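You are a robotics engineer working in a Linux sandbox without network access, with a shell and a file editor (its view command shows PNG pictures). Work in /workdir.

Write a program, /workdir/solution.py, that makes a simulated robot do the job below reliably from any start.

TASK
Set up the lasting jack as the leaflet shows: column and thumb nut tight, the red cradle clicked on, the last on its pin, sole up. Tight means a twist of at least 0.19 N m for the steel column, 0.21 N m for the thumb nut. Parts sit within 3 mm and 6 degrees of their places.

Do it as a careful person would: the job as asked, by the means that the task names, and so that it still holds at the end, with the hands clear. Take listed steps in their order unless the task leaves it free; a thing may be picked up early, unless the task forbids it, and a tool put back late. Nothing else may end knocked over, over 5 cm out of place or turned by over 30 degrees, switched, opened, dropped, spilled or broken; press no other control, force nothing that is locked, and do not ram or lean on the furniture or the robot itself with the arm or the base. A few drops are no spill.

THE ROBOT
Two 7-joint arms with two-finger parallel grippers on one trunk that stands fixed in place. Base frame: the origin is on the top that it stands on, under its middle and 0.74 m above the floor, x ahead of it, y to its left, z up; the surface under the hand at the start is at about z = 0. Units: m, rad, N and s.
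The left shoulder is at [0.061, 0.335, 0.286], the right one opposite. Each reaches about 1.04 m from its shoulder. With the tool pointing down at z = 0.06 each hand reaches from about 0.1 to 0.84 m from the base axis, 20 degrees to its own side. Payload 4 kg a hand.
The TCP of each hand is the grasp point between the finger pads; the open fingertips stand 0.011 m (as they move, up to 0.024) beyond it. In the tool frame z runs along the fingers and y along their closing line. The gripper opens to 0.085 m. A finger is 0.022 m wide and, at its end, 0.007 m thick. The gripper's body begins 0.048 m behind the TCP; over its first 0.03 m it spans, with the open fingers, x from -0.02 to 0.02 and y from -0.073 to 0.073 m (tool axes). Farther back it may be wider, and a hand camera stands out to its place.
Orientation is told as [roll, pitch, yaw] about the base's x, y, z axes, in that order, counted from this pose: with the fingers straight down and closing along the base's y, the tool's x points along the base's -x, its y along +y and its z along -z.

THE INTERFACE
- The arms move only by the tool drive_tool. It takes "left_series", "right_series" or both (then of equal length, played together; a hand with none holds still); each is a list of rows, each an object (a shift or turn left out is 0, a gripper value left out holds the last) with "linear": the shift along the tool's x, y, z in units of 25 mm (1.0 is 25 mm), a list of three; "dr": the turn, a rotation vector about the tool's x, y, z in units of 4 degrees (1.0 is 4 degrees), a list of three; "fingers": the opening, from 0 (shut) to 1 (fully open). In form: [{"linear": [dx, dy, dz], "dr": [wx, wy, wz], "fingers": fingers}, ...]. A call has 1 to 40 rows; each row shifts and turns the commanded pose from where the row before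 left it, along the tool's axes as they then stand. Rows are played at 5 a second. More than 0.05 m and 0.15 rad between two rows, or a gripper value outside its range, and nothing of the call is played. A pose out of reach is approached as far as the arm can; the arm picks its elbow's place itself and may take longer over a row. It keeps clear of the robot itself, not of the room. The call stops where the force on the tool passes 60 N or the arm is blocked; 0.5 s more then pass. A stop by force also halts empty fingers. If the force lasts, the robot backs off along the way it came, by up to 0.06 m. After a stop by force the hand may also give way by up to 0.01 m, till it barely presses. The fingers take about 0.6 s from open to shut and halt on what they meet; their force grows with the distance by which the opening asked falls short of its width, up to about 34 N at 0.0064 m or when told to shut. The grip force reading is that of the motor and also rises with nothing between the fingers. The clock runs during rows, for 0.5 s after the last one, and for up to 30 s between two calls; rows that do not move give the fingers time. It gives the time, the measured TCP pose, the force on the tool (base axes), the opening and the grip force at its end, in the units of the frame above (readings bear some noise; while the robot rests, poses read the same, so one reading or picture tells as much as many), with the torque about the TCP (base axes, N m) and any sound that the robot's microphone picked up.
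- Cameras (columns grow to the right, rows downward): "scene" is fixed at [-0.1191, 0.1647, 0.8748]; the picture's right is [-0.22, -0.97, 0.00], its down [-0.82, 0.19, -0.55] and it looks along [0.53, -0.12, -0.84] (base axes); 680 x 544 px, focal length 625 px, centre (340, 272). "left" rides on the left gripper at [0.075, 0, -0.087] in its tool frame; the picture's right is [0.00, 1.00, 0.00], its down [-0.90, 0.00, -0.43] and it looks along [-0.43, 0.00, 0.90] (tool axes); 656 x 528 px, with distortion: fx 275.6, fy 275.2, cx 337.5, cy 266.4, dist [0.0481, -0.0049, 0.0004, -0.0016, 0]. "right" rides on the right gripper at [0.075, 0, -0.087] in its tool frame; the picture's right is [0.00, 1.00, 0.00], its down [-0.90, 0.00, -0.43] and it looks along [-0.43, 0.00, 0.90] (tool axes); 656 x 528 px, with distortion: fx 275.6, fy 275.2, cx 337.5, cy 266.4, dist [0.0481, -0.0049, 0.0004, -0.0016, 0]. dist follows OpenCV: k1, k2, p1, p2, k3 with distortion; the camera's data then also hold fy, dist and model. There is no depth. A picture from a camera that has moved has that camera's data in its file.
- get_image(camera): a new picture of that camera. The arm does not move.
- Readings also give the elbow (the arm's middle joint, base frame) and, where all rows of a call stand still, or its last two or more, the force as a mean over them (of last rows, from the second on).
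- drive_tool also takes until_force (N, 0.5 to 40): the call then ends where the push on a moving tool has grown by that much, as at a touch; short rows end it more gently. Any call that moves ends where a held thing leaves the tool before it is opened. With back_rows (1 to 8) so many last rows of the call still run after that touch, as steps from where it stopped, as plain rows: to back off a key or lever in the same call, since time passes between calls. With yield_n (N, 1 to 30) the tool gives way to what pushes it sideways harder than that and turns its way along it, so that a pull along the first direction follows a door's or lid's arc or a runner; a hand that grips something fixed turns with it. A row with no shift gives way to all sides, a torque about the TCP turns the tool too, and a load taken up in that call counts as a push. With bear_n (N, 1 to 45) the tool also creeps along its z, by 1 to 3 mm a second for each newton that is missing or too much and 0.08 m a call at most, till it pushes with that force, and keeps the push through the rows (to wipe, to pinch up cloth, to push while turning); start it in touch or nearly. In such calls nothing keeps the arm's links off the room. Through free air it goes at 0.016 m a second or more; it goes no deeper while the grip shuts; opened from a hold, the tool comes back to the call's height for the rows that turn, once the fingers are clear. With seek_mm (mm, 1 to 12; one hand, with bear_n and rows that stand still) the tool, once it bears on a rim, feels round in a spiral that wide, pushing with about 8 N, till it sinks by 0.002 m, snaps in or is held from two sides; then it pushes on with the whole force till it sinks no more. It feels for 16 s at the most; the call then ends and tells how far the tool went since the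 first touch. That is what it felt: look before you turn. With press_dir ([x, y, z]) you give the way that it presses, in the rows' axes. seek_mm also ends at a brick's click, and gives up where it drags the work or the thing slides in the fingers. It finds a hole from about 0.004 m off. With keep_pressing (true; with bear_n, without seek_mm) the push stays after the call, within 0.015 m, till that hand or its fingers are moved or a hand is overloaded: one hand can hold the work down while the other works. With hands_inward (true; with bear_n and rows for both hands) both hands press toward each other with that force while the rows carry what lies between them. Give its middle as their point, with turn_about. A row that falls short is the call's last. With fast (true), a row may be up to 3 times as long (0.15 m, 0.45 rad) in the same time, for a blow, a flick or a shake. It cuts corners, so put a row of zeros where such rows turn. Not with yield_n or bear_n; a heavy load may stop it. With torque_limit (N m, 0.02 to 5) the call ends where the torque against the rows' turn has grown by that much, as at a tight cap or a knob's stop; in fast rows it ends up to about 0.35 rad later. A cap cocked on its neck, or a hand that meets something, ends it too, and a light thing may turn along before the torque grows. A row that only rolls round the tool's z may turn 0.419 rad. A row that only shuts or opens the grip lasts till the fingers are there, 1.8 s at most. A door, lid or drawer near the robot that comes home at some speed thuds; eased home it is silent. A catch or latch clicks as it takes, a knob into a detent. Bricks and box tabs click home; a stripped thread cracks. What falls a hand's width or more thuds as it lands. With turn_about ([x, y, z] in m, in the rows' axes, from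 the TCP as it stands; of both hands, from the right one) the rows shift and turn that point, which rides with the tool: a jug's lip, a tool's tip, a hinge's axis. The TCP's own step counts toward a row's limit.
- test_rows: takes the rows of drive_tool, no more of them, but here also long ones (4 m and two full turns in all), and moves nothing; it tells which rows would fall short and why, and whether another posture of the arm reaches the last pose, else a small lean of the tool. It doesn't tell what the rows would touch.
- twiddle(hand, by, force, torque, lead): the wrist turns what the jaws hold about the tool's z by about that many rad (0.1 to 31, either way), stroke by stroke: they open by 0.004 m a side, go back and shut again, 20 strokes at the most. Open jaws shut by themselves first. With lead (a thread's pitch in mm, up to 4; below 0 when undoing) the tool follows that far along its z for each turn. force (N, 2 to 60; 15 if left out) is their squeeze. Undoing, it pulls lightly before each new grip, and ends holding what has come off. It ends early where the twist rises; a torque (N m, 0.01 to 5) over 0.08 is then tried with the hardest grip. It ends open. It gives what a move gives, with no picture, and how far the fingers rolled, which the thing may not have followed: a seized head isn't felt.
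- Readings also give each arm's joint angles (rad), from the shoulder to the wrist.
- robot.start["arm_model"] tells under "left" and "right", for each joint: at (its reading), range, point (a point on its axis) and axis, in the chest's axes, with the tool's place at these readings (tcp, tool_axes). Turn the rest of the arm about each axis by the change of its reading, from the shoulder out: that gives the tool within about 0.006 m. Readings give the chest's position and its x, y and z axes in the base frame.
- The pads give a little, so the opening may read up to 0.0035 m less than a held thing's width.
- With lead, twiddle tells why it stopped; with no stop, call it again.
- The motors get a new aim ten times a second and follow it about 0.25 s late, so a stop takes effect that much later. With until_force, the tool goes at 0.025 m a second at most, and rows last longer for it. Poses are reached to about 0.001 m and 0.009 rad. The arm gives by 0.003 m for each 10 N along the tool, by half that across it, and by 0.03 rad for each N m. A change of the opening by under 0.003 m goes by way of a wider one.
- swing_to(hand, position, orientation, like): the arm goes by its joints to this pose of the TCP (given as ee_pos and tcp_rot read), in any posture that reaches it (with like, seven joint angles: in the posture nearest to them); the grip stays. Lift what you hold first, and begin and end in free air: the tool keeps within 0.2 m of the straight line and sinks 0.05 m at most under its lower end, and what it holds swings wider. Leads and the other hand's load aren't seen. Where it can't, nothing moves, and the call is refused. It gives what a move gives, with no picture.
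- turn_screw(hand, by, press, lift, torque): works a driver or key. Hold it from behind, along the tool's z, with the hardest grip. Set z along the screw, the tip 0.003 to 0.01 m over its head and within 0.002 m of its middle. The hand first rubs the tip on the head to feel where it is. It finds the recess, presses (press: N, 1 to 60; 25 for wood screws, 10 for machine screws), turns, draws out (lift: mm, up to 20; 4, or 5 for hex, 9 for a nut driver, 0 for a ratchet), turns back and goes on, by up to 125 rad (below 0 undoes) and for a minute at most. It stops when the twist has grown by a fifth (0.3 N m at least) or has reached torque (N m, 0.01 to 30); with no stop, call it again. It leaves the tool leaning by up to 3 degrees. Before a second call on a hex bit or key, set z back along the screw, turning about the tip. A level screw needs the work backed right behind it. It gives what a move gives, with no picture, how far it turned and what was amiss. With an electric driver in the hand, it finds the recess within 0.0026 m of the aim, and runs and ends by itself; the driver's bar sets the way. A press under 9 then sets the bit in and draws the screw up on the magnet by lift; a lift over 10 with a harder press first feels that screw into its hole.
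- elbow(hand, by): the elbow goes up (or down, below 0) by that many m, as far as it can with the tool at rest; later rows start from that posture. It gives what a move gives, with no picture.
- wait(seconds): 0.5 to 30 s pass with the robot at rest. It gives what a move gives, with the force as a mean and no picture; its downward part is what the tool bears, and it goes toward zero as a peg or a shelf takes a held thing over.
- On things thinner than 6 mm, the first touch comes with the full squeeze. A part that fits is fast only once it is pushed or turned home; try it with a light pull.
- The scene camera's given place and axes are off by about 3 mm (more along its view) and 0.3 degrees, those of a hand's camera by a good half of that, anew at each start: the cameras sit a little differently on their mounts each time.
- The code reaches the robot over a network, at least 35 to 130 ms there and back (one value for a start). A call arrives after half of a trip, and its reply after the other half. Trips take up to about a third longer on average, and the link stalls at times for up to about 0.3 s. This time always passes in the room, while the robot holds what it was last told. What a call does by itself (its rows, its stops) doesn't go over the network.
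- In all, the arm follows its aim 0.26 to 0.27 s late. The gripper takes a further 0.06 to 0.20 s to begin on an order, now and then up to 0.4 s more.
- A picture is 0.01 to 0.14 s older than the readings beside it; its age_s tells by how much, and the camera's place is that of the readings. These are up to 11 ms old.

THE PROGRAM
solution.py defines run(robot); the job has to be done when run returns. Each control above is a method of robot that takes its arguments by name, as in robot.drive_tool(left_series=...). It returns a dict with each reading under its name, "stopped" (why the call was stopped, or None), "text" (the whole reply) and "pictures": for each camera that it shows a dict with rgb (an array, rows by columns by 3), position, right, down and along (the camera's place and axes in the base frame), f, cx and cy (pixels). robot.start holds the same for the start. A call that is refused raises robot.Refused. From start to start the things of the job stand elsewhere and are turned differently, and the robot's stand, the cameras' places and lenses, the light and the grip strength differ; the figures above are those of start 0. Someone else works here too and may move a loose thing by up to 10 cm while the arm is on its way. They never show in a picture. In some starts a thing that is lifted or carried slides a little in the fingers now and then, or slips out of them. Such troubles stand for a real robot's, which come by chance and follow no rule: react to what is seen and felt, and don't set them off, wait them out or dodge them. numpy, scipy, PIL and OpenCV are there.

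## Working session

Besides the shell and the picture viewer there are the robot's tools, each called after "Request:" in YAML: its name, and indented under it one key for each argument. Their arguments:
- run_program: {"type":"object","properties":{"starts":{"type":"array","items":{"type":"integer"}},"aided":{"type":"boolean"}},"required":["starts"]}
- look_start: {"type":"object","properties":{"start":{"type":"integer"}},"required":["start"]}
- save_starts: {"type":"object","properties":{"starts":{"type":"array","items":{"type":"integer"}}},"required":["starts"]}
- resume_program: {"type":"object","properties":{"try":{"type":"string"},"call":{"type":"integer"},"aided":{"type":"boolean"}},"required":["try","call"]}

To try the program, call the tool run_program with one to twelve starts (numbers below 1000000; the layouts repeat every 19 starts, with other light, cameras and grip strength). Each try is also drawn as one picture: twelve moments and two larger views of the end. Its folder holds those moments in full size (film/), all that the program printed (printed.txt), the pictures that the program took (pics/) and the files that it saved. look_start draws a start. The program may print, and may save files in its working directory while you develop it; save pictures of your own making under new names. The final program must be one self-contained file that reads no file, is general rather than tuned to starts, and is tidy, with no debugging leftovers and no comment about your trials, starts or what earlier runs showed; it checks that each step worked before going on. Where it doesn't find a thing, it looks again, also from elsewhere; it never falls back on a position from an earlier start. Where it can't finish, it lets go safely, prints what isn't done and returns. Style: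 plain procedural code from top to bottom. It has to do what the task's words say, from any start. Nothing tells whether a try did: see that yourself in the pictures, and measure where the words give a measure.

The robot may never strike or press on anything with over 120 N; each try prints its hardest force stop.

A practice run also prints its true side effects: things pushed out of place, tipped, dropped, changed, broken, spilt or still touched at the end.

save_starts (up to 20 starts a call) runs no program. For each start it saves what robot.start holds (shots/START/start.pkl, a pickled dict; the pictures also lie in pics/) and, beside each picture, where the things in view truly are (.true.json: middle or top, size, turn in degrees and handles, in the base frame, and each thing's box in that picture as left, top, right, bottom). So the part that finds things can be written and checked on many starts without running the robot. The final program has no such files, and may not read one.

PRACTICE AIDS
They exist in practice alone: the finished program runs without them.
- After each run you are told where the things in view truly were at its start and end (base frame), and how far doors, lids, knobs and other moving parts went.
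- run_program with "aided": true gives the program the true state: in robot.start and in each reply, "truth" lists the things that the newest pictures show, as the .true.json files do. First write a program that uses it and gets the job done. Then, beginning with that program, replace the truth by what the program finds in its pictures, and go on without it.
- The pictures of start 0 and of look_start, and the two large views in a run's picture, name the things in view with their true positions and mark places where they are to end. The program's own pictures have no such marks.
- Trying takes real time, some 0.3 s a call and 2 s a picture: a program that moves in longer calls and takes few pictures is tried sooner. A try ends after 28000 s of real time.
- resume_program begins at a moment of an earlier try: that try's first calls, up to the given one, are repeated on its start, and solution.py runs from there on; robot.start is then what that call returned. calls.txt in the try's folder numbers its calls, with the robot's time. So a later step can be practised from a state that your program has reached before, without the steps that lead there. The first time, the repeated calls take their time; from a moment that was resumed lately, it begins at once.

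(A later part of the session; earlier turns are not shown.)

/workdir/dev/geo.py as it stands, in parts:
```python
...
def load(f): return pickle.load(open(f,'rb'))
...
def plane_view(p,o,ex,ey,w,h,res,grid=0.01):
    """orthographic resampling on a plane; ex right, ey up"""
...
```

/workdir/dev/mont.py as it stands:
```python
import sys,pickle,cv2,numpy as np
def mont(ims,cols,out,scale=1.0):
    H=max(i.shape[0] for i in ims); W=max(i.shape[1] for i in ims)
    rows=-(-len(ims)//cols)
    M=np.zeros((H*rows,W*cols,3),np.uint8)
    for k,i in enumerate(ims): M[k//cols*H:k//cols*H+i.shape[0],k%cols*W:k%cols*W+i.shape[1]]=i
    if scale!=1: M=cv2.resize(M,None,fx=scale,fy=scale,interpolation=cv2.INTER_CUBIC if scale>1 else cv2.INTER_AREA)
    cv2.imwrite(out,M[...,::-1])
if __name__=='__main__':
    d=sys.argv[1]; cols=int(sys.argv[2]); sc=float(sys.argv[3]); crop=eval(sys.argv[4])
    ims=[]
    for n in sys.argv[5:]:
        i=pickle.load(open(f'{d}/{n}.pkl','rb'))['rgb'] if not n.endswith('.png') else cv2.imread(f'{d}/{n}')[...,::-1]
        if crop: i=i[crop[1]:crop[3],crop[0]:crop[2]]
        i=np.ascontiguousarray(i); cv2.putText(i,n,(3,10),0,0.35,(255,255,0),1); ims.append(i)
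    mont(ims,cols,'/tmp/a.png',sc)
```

```bash
cd /workdir; python3 dev/mont.py runs 3 1.0 "(60,60,620,528)" 008_start3/colheld 009_start3/pinheld 009_start3/slideheld 009_start3/slideabove 010_start3/spheld 010_start3/spabove 010_start3/nutheld 010_start3/crheld 010_start3/crabove; cat runs/010_start3/printed.txt | cut -c1-220 | tail -60
```

```text
  TRUTH {'name': 'black spacer', 'centre': [0.29, -0.087, 0.021], 'yaw': -105.0, 'tilt': 0, 'foot_top_z': [0.016, 0.025]}
go right 281.9 [ 0.61  0.36 -0.12  1.78  0.05  1.   -2.33] 0.049 [ 0.3 -0.1 -0.7]
  fine 4 [-1.  -0.1  0.2] [ 0. -3.  0.]
  fine 4 [-0.9 -0.3  2.2] [-0. 12.  1.]
grip t 300.8 p [0.3641, -0.0619, 0.0329] rot [0.023, 0.004, 1.581] F [-21.8, -7.4, 46.8] T [-0.22, 1.46, 0.06] w 0.0315 gf 24.0 stop  {}
lift t 302.0 p [0.3821, -0.0618, 0.0729] rot [-0.051, -0.007, 1.56] F [-0.4, -0.4, 0.0] T [0.0, 0.03, -0.01] w 0.0307 gf 24.1 stop  {}
  fine 4 [-0.3  0.3  0.4] [-3. -3.  2.]
touch t 312.9 p [0.2899, -0.0877, 0.074] rot [0.0, 0.004, 2.372] F [0.2, -0.8, -0.4] T [-0.01, 0.04, -0.09] w 0.0311 gf 25.1 stop stopped in row 3 (right hand): the force on the tool changed by as much as  {}
  TRUTH {'name': 'thumb nut', 'centre': [0.29, -0.088, 0.051], 'yaw': -150.0, 'tilt': 0, 'foot_top_z': [0.042, 0.06]}
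turn0 t 315.2 p [0.2903, -0.0877, 0.0738] rot [0.0, 0.004, 0.773] F [-2.6, 1.1, -4.6] T [0.08, 0.07, -0.01] w 0.0306 gf 25.4 stop  {}
  TRUTH {'name': 'thumb nut', 'centre': [0.29, -0.088, 0.051], 'yaw': 118.0, 'tilt': 0, 'foot_top_z': [0.042, 0.06]}
turn1 t 322.1 p [0.2889, -0.0891, 0.0738] rot [-0.002, -0.002, 0.775] F [-3.6, -3.0, 4.4] T [-0.01, 0.14, 0.03] w 0.0308 gf 24.8 stop  {}
turn2 t 329.4 p [0.29, -0.0881, 0.0733] rot [0.005, 0.003, 0.773] F [-5.8, -2.4, 2.0] T [-0.05, 0.12, 0.01] w 0.0306 gf 24.8 stop  {}
turn3 t 336.7 p [0.2891, -0.0887, 0.0719] rot [-0.002, 0.009, 0.775] F [-4.9, -2.5, 2.5] T [-0.03, 0.13, 0.01] w 0.031 gf 24.6 stop  {}
turn4 t 344.0 p [0.2892, -0.0888, 0.0728] rot [-0.004, 0.003, 0.77] F [-8.9, -6.1, 3.4] T [-0.12, 0.12, -0.02] w 0.0309 gf 25.2 stop  {}
  TRUTH {'name': 'thumb nut', 'centre': [0.29, -0.088, 0.05], 'yaw': 119.0, 'tilt': 0, 'foot_top_z': [0.041, 0.059]}
turn5 t 351.4 p [0.2888, -0.0892, 0.0726] rot [0.004, -0.005, 0.773] F [-9.7, -6.7, 4.4] T [-0.19, 0.16, 0.08] w 0.0308 gf 25.3 stop  {}
turn6 t 359.3 p [0.2905, -0.0874, 0.0718] rot [-0.005, 0.002, 0.773] F [-9.5, -6.8, -0.7] T [-0.1, 0.25, 0.01] w 0.0307 gf 24.9 stop  {}
turn7 t 366.6 p [0.2901, -0.0883, 0.0716] rot [0.004, 0.003, 0.766] F [-11.1, -5.9, 4.2] T [-0.1, 0.22, 0.03] w 0.0309 gf 24.6 stop  {}
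turn8 t 373.9 p [0.2898, -0.0881, 0.0713] rot [-0.001, -0.007, 0.766] F [-8.1, -6.5, 3.7] T [-0.1, 0.25, 0.06] w 0.0306 gf 24.6 stop  {}
  TRUTH {'name': 'thumb nut', 'centre': [0.29, -0.088, 0.049], 'yaw': 135.0, 'tilt': 0, 'foot_top_z': [0.04, 0.058]}
turn9 t 381.9 p [0.2907, -0.0874, 0.0705] rot [0.0, -0.003, 0.773] F [-7.0, -3.1, -0.1] T [-0.06, 0.21, 0.02] w 0.031 gf 25.2 stop  {}
turn10 t 389.3 p [0.2892, -0.089, 0.0707] rot [0.0, 0.003, 0.778] F [-11.3, -6.3, 3.9] T [-0.21, 0.18, -0.01] w 0.0306 gf 24.8 stop  {}
turn11 t 396.6 p [0.2893, -0.0885, 0.0693] rot [-0.002, 0.003, 0.768] F [-11.0, -5.6, 5.2] T [-0.03, 0.22, 0.0] w 0.0306 gf 24.8 stop  {}
turn12 t 403.9 p [0.291, -0.0871, 0.07] rot [0.003, 0.002, 0.773] F [-10.5, -9.0, 2.6] T [-0.2, 0.13, 0.04] w 0.0306 gf 24.8 stop  {}
  TRUTH {'name': 'thumb nut', 'centre': [0.29, -0.088, 0.048], 'yaw': 170.0, 'tilt': 0, 'foot_top_z': [0.039, 0.057]}
turn13 t 411.4 p [0.2908, -0.0873, 0.0693] rot [0.0, -0.007, 0.768] F [-9.3, -3.4, 3.5] T [-0.03, 0.1, -0.02] w 0.0304 gf 25.3 stop  {}
turn14 t 418.5 p [0.2891, -0.089, 0.0694] rot [0.0, 0.005, 0.772] F [-10.2, -6.1, 3.3] T [-0.13, 0.21, 0.03] w 0.0306 gf 24.6 stop  {}
turn15 t 425.7 p [0.2899, -0.0881, 0.0689] rot [0.002, -0.002, 0.77] F [-11.5, -8.3, 3.2] T [-0.21, 0.24, 0.05] w 0.0309 gf 24.8 stop  {}
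turn16 t 433.1 p [0.2898, -0.0881, 0.068] rot [-0.003, 0.005, 0.771] F [-9.6, -6.5, -0.9] T [-0.1, 0.15, 0.02] w 0.031 gf 24.3 stop  {}
  TRUTH {'name': 'thumb nut', 'centre': [0.29, -0.088, 0.046], 'yaw': -173.0, 'tilt': 0, 'foot_top_z': [0.037, 0.055]}
turn17 t 440.7 p [0.2903, -0.088, 0.068] rot [0.0, -0.004, 0.768] F [-12.0, -6.6, 4.2] T [-0.11, 0.24, 0.06] w 0.031 gf 24.4 stop  {}
turn18 t 447.9 p [0.2892, -0.0888, 0.0663] rot [0.0, 0.005, 0.77] F [-13.0, -10.5, 1.5] T [-0.21, 0.18, 0.02] w 0.0306 gf 24.6 stop  {}
turn19 t 455.4 p [0.2904, -0.0875, 0.0673] rot [0.0, 0.002, 0.78] F [-12.8, -7.1, 0.2] T [-0.22, 0.18, 0.0] w 0.0309 gf 25.1 stop  {}
turn20 t 462.9 p [0.2912, -0.0871, 0.0669] rot [0.0, -0.009, 0.772] F [-10.8, -8.2, 3.1] T [-0.08, 0.26, 0.02] w 0.0309 gf 25.5 stop  {}
  TRUTH {'name': 'thumb nut', 'centre': [0.29, -0.088, 0.045], 'yaw': -120.0, 'tilt': 0, 'foot_top_z': [0.036, 0.054]}
turn21 t 470.5 p [0.2891, -0.089, 0.0671] rot [0.002, 0.0, 0.764] F [-11.8, -7.0, 4.6] T [-0.22, 0.17, 0.08] w 0.0306 gf 24.2 stop  {}
  TRUTH {'name': 'thumb nut', 'centre': [0.29, -0.088, 0.045], 'yaw': 158.0, 'tilt': 0, 'foot_top_z': [0.036, 0.054]}
step t 476.4 p [0.2949, -0.0849, 0.0667] rot [-0.007, 0.007, 2.337] F [-1.8, -2.7, -0.2] T [-0.07, 0.04, 0.02] w 0.0435 gf 1.7 stop  {}
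step t 477.7 p [0.2951, -0.0853, 0.0672] rot [-0.011, 0.005, 2.288] F [-3.4, -3.9, -0.2] T [-0.07, 0.07, 0.03] w 0.0435 gf 1.9 stop  {}
step t 479.1 p [0.2947, -0.0856, 0.0673] rot [-0.014, 0.005, 2.251] F [-2.2, -2.2, -0.1] T [-0.03, 0.05, 0.04] w 0.0435 gf 1.8 stop  {}
step t 480.5 p [0.2955, -0.0859, 0.0673] rot [-0.01, 0.007, 2.206] F [-2.7, -2.6, -0.3] T [-0.09, 0.03, 0.04] w 0.0435 gf 1.4 stop  {}
step t 481.8 p [0.2945, -0.0851, 0.0673] rot [-0.009, 0.002, 2.164] F [-1.5, -1.6, -0.3] T [-0.07, 0.03, 0.0] w 0.0429 gf 0.7 stop  {}
step t 483.2 p [0.2946, -0.085, 0.0672] rot [-0.011, 0.002, 2.119] F [-2.5, -1.3, 0.5] T [-0.04, 0.07, -0.01] w 0.0429 gf 1.5 stop  {}
step t 484.6 p [0.2951, -0.0857, 0.0671] rot [-0.009, 0.004, 2.082] F [-4.1, -2.0, 1.0] T [-0.04, 0.06, -0.01] w 0.0433 gf 1.7 stop  {}
step t 485.9 p [0.2952, -0.0858, 0.0669] rot [-0.01, -0.002, 2.035] F [-1.6, -2.7, -0.3] T [-0.01, 0.05, 0.03] w 0.0433 gf 1.2 stop  {}
  TRUTH {'name': 'thumb nut', 'centre': [0.29, -0.088, 0.045], 'yaw': 156.0, 'tilt': 0, 'foot_top_z': [0.036, 0.054]}
go right 497.2 [ 0.41  0.27 -0.16  1.93  0.05  0.95 -2.31] 0.017 [0.4 0.5 0. ]
  fine 4 [-0.3  0.1  0.8] [-4.  6. -7.]
  fine 3 [0.  0.2 0.1] [-0. -3.  1.]
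grip t 512.7 p [0.3727, -0.1439, 0.0262] rot [0.002, 0.003, 1.415] F [-0.5, 0.6, 0.8] T [-0.01, -0.01, -0.02] w 0.0222 gf 25.3 stop  {}
lift t 514.9 p [0.3722, -0.1434, 0.1691] rot [0.002, 0.003, 1.415] F [0.0, 0.2, -0.1] T [-0.02, 0.05, 0.01] w 0.0222 gf 25.1 stop  {}
  fine 4 [ 6.1 -4.6 11.1] [ 30.  19. -14.]
touch t 523.8 p [0.297, -0.025, 0.1663] rot [-0.035, -0.018, 3.133] F [-0.3, -0.9, -1.3] T [0.04, 0.03, -0.04] w 0.0222 gf 24.8 stop stopped in row 5 (right hand): the force on the tool changed by as much as  {}
  TRUTH {'name': 'toe cradle', 'centre': [0.297, -0.025, 0.152], 'yaw': -91.0, 'tilt': 3, 'foot_top_z': [0.14, 0.164]}
bear8 t 526.0 p [0.2975, -0.025, 0.1515] rot [-0.047, -0.021, 3.129] F [-1.0, -2.0, 6.2] T [0.34, 0.18, -0.01] w 0.0222 gf 24.9 stop  {}
bear14 t 528.2 p [0.298, -0.0236, 0.1468] rot [-0.059, -0.021, 3.131] F [1.8, -3.2, 12.2] T [0.67, 0.3, 0.0] w 0.0222 gf 25.2 stop  {}
bear20 t 530.4 p [0.2986, -0.0236, 0.1396] rot [-0.066, -0.024, 3.131] F [2.2, -5.0, 18.7] T [0.92, 0.51, 0.02] w 0.0222 gf 24.6 stop  {}
bear28 t 532.6 p [0.3008, -0.0231, 0.1308] rot [-0.075, -0.03, 3.131] F [3.7, -7.2, 24.6] T [1.13, 0.78, 0.03] w 0.0222 gf 24.6 stop  {}
  TRUTH {'name': 'toe cradle', 'centre': [0.301, -0.022, 0.116], 'yaw': -91.0, 'tilt': 5, 'foot_top_z': [0.103, 0.129]}
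```

View /tmp/a.png

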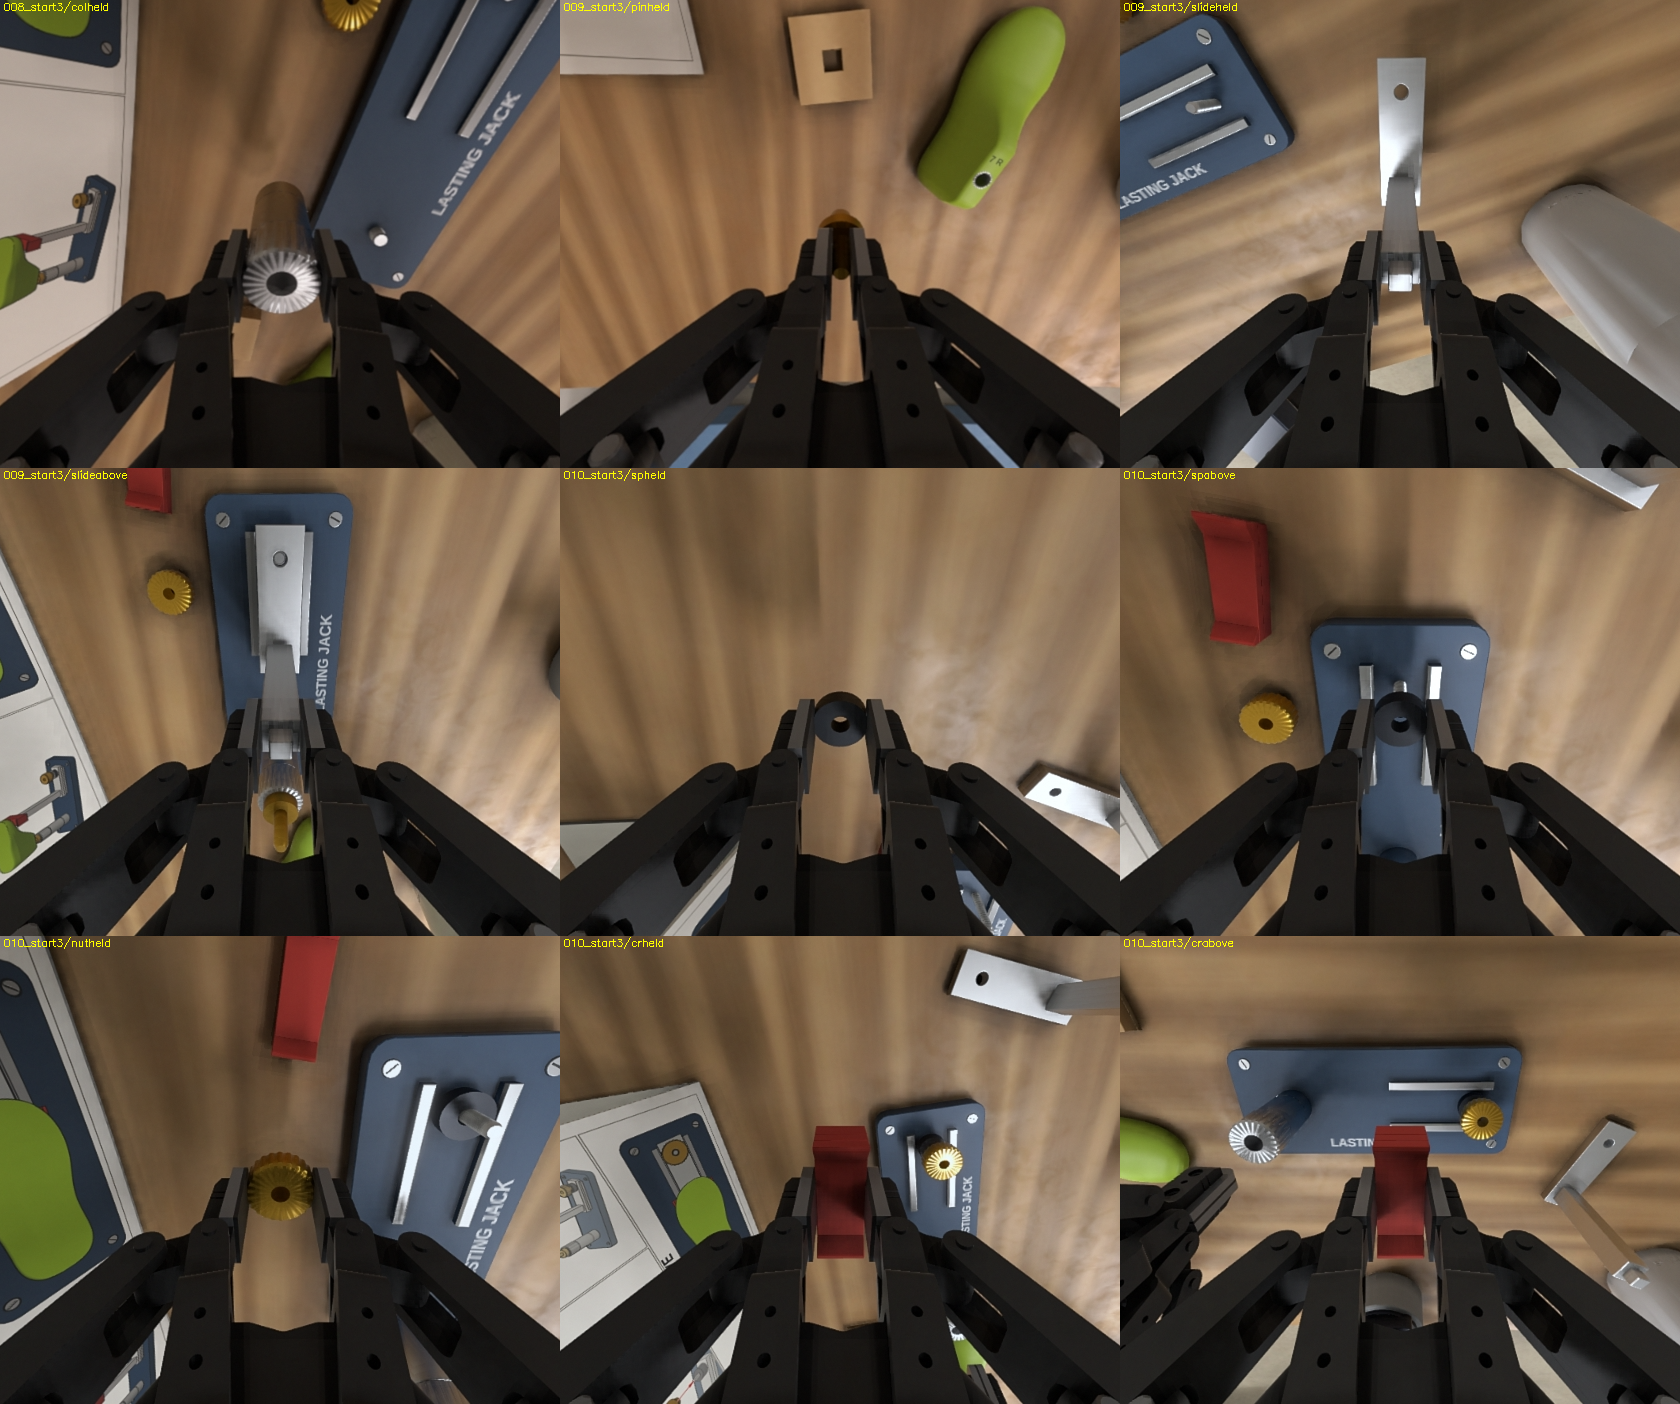

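```bash
cd /workdir; cat > /tmp/lay.py <<'E'
import json,pickle,numpy as np,glob
for s in range(19):
    T={}
    for f in glob.glob(f'shots/{s}/pics/*.true.json'):
        for t in json.load(open(f))['things']: T[t['name']]=t
    st=pickle.load(open(f'shots/{s}/start.pkl','rb'))
    h=T.get('pin holder'); L=T.get('leaflet')
    a=np.radians(h['yaw']+85); P=np.array(h['centre'][:2])+np.array([[np.cos(a),-np.sin(a)],[np.sin(a),np.cos(a)]])@[-0.09,-0.23]
    print(s,'plate',P.round(2),h['yaw']-5,'leaf',L['centre'][:2],L['yaw'],'L',np.round(st['left_ee_pos'],2),'R',np.round(st['right_ee_pos'],2),'sh',np.round(st['arm_model']['left']['point'][1],3),np.round(st['chest position'],3),len(T))
    print('    ',' '.join('%s(%.2f,%.2f)'%(n.split()[-1][:3],*t['centre'][:2]) for n,t in sorted(T.items()) if n not in('leaflet',)))
print(st['arm_model']['left']['range'],st['arm_model']['right']['range'])
print([k for k in st])
E
python3 /tmp/lay.py; python3 dev/mont.py shots 5 0.56 None $(for i in $(seq 0 18); do echo $i/pics/000_scene.png; done)
```

```text
0 plate [0.45 0.06] -180.0 leaf [0.413, -0.276] -170.0 L [0.55 0.44 0.28] R [ 0.45 -0.09  0.26] sh [0.061 0.335 0.   ] [0.    0.    0.286] 9
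     spa(0.18,0.19) pin(0.63,0.16) las(0.55,0.28) hol(0.68,-0.03) col(0.54,-0.01) nut(0.12,-0.02) cra(0.32,0.21) sli(0.12,0.17)
1 plate [0.29 0.  ] -90.0 leaf [0.619, -0.025] -94.0 L [0.43 0.34 0.26] R [ 0.45 -0.08  0.35] sh [0.056 0.333 0.   ] [-0.    -0.     0.286] 8
     pin(0.30,0.19) las(0.16,0.10) hol(0.38,0.23) col(0.15,0.29) nut(0.41,-0.02) cra(0.25,-0.19) sli(0.39,-0.23)
2 plate [0.24 0.05] -90.0 leaf [0.518, 0.069] -82.0 L [0.42 0.19 0.35] R [ 0.43 -0.15  0.28] sh [0.06  0.335 0.   ] [-0.     0.     0.286] 9
     spa(0.34,-0.09) pin(0.33,0.07) las(0.16,0.26) hol(0.33,0.28) col(0.31,0.19) nut(0.02,-0.21) cra(0.12,-0.13) sli(0.34,-0.27)
3 plate [0.29 0.  ] -90.0 leaf [0.586, 0.033] -89.0 L [0.42 0.18 0.29] R [ 0.43 -0.17  0.27] sh [0.059 0.335 0.   ] [-0.     0.     0.286] 9
     spa(0.43,-0.34) pin(0.38,0.31) las(0.25,0.27) hol(0.38,0.23) col(0.38,0.06) nut(0.37,-0.06) cra(0.37,-0.14) sli(0.22,-0.21)
4 plate [0.24 0.05] -90.0 leaf [0.561, 0.001] -93.0 L [0.43 0.16 0.28] R [ 0.42 -0.19  0.32] sh [0.059 0.335 0.   ] [0.    0.    0.286] 9
     spa(0.36,-0.28) pin(0.08,0.08) las(0.26,0.46) hol(0.33,0.28) col(0.26,0.20) nut(0.16,0.04) cra(0.39,-0.15) sli(0.27,-0.10)
5 plate [0.24 0.1 ] -90.0 leaf [0.549, -0.039] -90.0 L [0.43 0.17 0.25] R [ 0.43 -0.16  0.28] sh [0.059 0.335 0.   ] [-0.     0.     0.286] 9
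     spa(0.38,-0.18) pin(0.18,0.21) las(0.18,0.33) hol(0.33,0.33) col(0.35,0.04) nut(0.25,-0.24) cra(0.31,-0.15) sli(0.19,-0.06)
6 plate [0.29 0.1 ] -90.0 leaf [0.579, 0.174] -85.0 L [0.42 0.2  0.29] R [ 0.44 -0.14  0.32] sh [0.06  0.335 0.   ] [0.    0.    0.286] 9
     spa(0.11,-0.19) pin(0.23,0.12) las(0.39,0.51) hol(0.38,0.33) col(0.38,0.20) nut(0.20,0.03) cra(0.29,-0.13) sli(0.36,0.01)
7 plate [0.45 0.06] -180.0 leaf [0.471, -0.275] 175.0 L [0.44 0.14 0.32] R [ 0.4  -0.23  0.29] sh [0.06  0.335 0.   ] [ 0.    -0.     0.286] 9
     spa(0.20,-0.09) pin(0.73,-0.17) las(0.61,0.18) hol(0.68,-0.03) col(0.43,0.20) nut(0.17,0.20) cra(0.43,-0.12) sli(0.22,0.01)
8 plate [0.29 0.1 ] -90.0 leaf [0.594, -0.012] -72.0 L [0.41 0.21 0.35] R [ 0.45 -0.11  0.28] sh [0.059 0.335 0.   ] [-0.     0.     0.286] 9
     spa(0.34,-0.26) pin(0.39,0.11) las(0.51,0.38) hol(0.38,0.33) col(0.39,0.22) nut(0.38,-0.18) cra(0.25,-0.06) sli(0.28,-0.16)
9 plate [0.29 0.2 ] -90.0 leaf [0.639, 0.199] -96.0 L [0.43 0.34 0.35] R [ 0.37 -0.05  0.34] sh [0.056 0.333 0.   ] [-0.    -0.     0.286] 9
     spa(0.22,-0.00) pin(0.43,0.16) las(0.32,0.64) hol(0.38,0.43) col(0.36,0.26) nut(0.38,-0.16) cra(0.16,-0.24) sli(0.45,0.08)
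10 plate [0.19 0.1 ] -90.0 leaf [0.526, -0.025] -90.0 L [0.46 0.43 0.34] R [ 0.38 -0.    0.32] sh [0.061 0.335 0.   ] [0.    0.    0.286] 9
     spa(0.09,0.04) pin(0.13,0.26) las(0.29,0.50) hol(0.28,0.33) col(0.12,0.13) nut(0.17,-0.10) cra(0.25,-0.23) sli(0.30,-0.12)
11 plate [0.29 0.1 ] -90.0 leaf [0.622, 0.19] -96.0 L [0.41 0.22 0.36] R [ 0.43 -0.17  0.28] sh [0.057 0.334 0.   ] [ 0.    -0.     0.286] 9
     spa(0.12,0.02) pin(0.39,0.04) las(0.37,0.48) hol(0.38,0.33) col(0.26,0.30) nut(0.34,-0.17) cra(0.29,-0.32) sli(0.09,-0.22)
12 plate [0.29 0.1 ] -90.0 leaf [0.617, 0.056] -99.0 L [0.45 0.31 0.32] R [ 0.43 -0.16  0.26] sh [0.056 0.334 0.   ] [0.    0.    0.286] 9
     spa(0.39,-0.15) pin(0.20,0.14) las(0.22,0.34) hol(0.38,0.33) col(0.36,0.19) nut(0.32,-0.14) cra(0.25,-0.09) sli(0.17,0.01)
13 plate [0.45 0.06] -180.0 leaf [0.463, -0.286] 175.0 L [0.37 0.28 0.35] R [ 0.44 -0.13  0.27] sh [0.055 0.333 0.   ] [-0.    -0.     0.286] 9
     spa(0.42,0.18) pin(0.75,0.01) las(0.88,0.01) hol(0.68,-0.03) col(0.52,0.16) nut(0.35,-0.08) cra(0.20,-0.01) sli(0.21,0.24)
14 plate [0.14 0.  ] -90.0 leaf [0.479, 0.066] -98.0 L [0.5  0.21 0.29] R [ 0.41 -0.21  0.36] sh [0.058 0.335 0.   ] [ 0.    -0.     0.286] 9
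     spa(0.31,-0.06) pin(0.23,0.05) las(-0.00,0.17) hol(0.23,0.23) col(0.21,0.12) nut(0.20,-0.15) cra(0.08,-0.19) sli(0.25,-0.47)
15 plate [0.29 0.2 ] -90.0 leaf [0.628, 0.142] -88.0 L [0.44 0.32 0.36] R [ 0.38 -0.01  0.3 ] sh [0.056 0.333 0.   ] [0.    0.    0.286] 9
     spa(0.14,-0.23) pin(0.40,0.25) las(0.28,0.59) hol(0.38,0.43) col(0.28,0.35) nut(0.41,0.08) cra(0.32,-0.18) sli(0.21,0.00)
16 plate [0.29 0.1 ] -90.0 leaf [0.629, 0.211] -88.0 L [0.51 0.36 0.29] R [ 0.37 -0.05  0.35] sh [0.063 0.335 0.   ] [0.    0.    0.286] 9
     spa(0.47,0.03) pin(0.35,0.26) las(0.25,0.37) hol(0.38,0.33) col(0.37,0.15) nut(0.41,0.09) cra(0.30,-0.22) sli(0.34,-0.12)
17 plate [0.29 0.1 ] -90.0 leaf [0.625, 0.197] -81.0 L [0.46 0.29 0.26] R [ 0.45 -0.11  0.3 ] sh [0.056 0.334 0.   ] [-0.    -0.     0.286] 9
     spa(0.13,0.02) pin(0.42,0.13) las(0.13,0.16) hol(0.38,0.33) col(0.46,0.23) nut(0.37,0.05) cra(0.29,-0.29) sli(0.42,-0.16)
18 plate [ 0.45 -0.06] 0.0 leaf [0.553, 0.268] -2.0 L [0.44 0.13 0.34] R [ 0.43 -0.17  0.31] sh [0.06  0.335 0.   ] [ 0.    -0.     0.286] 9
     spa(0.60,0.08) pin(0.30,-0.09) las(0.19,-0.17) hol(0.22,0.03) col(0.51,0.09) nut(0.44,-0.15) cra(0.87,-0.06) sli(0.66,-0.19)
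[[-3.05433, 3.05433], [-2.19911, 2.19911], [-3.05433, 3.05433], [0.03491, 2.53073], [-3.05433, 3.05433], [-2.04204, 2.04204], [-3.05433, 3.05433]] [[-3.05433, 3.05433], [-2.19911, 2.19911], [-3.05433, 3.05433], [0.03491, 2.53073], [-3.05433, 3.05433], [-2.04204, 2.04204], [-3.05433, 3.05433]]
['stopped', 'text', 'clock', 'left_ee_pos', 'left_tcp_rot', 'left_contact_force', 'left_ft_torque', 'left_grip_width', 'left_grip_force', 'left_joint angles', 'left_elbow', 'right_ee_pos', 'right_tcp_rot', 'right_contact_force', 'right_ft_torque', 'right_grip_width', 'right_grip_force', 'right_joint angles', 'right_elbow', 'chest position', 'chest axes', 'pictures', 'arm_model']
```

View /tmp/a.png

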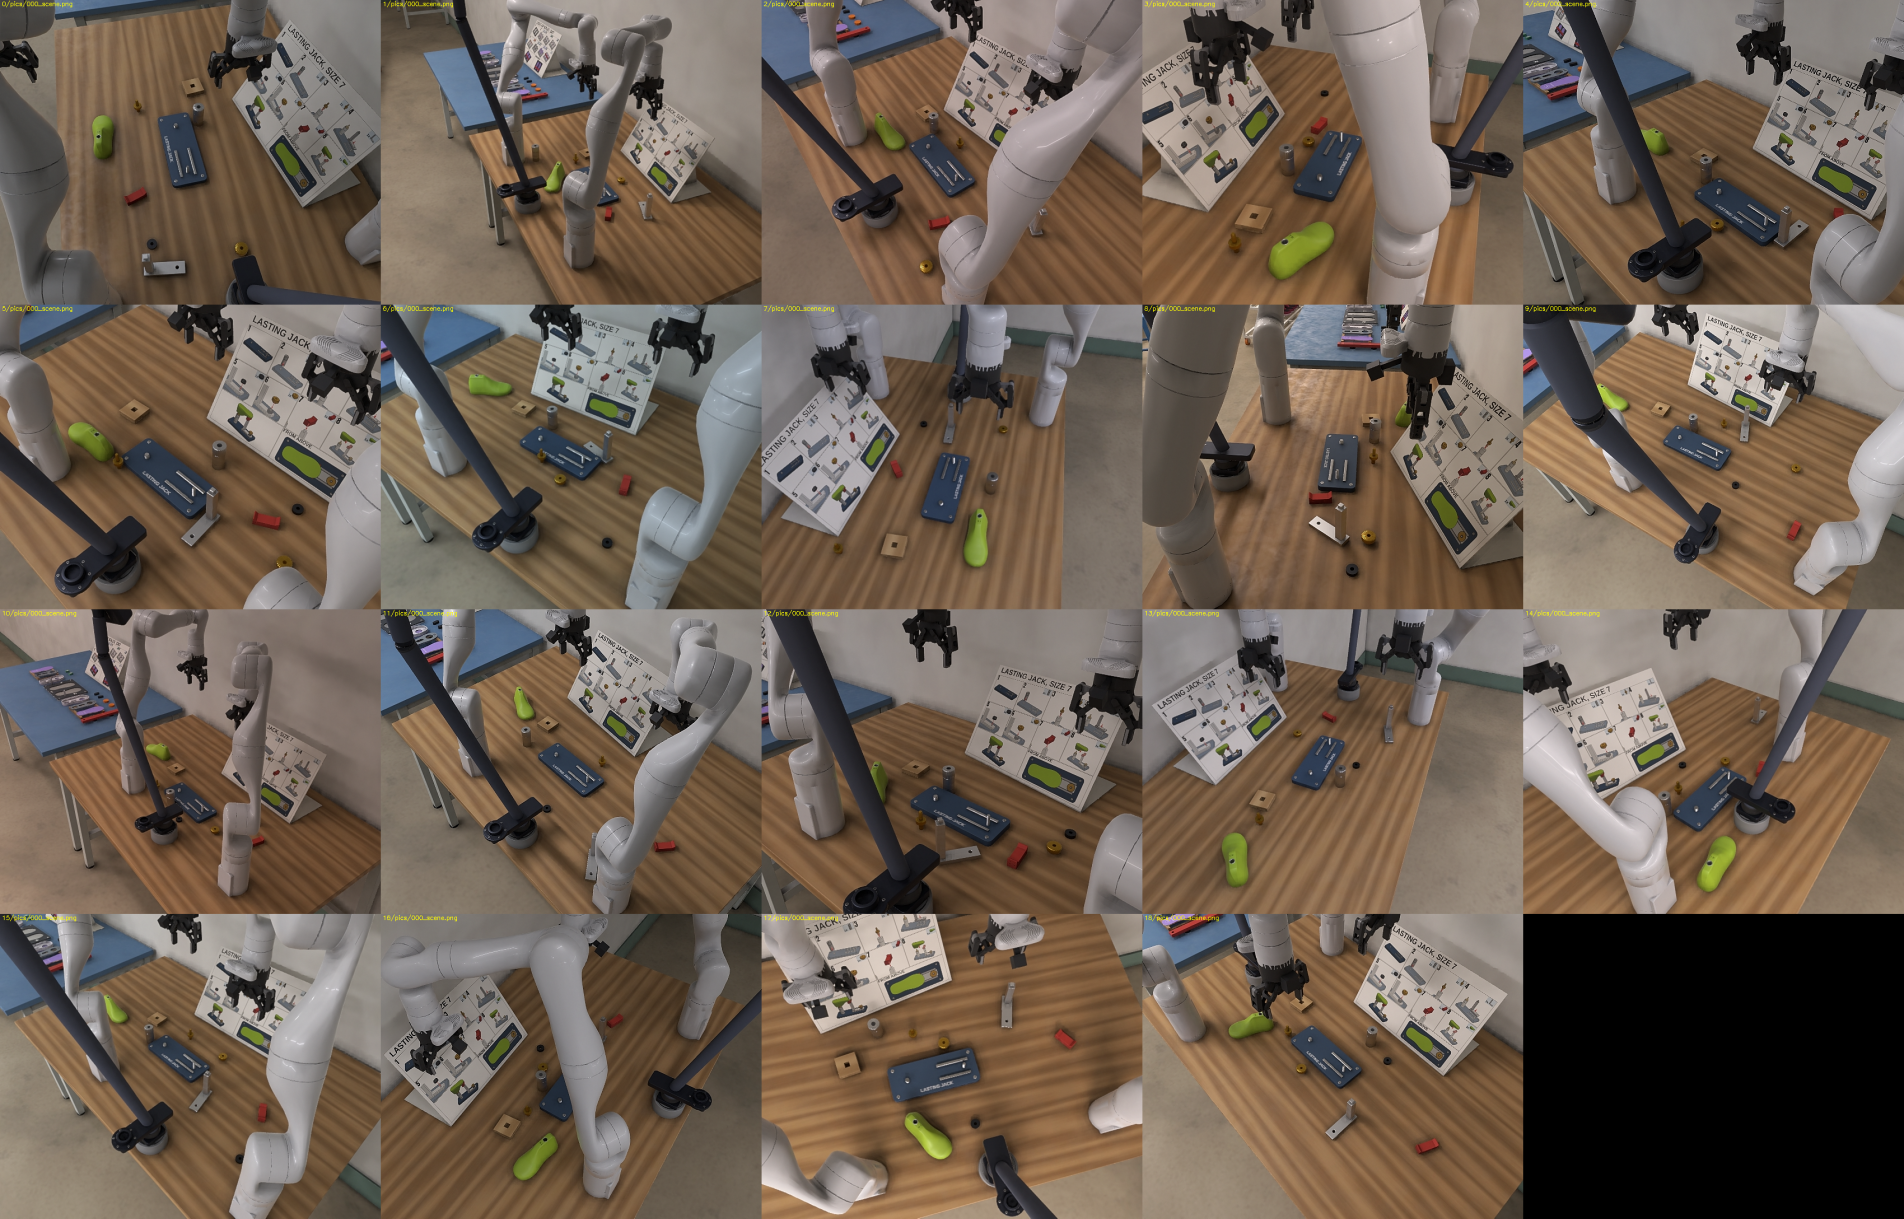

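```bash
cd /workdir; cat > /tmp/w.py <<'E'
import sys; sys.path.insert(0,'dev')
from geo import *
from mont import mont
import json,glob
ims=[]
for s in (0,1,3,7,9,10,13,14,18,12):
    st=load(f'shots/{s}/start.pkl'); p=st['pictures']['scene']
    T={}
    for f in glob.glob(f'shots/{s}/pics/*.true.json'):
        for t in json.load(open(f))['things']: T[t['name']]=t
    h=T['pin holder'];a=np.radians(h['yaw']+85); P=np.array(h['centre'][:2])+np.array([[np.cos(a),-np.sin(a)],[np.sin(a),np.cos(a)]])@[-0.09,-0.23]
    y=np.radians(h['yaw']-5)
    im=plane_view(p,[*P,0],[np.cos(y),np.sin(y),0],[-np.sin(y),np.cos(y),0],(-0.9,0.9),(-0.5,0.7),0.003,grid=0.1)
    cv2.putText(im,str(s),(30,40),0,1,(255,0,0),2); ims.append(im)
mont(ims,3,'/tmp/a.png')
E
python3 /tmp/w.py
```

```text
(no output)
```

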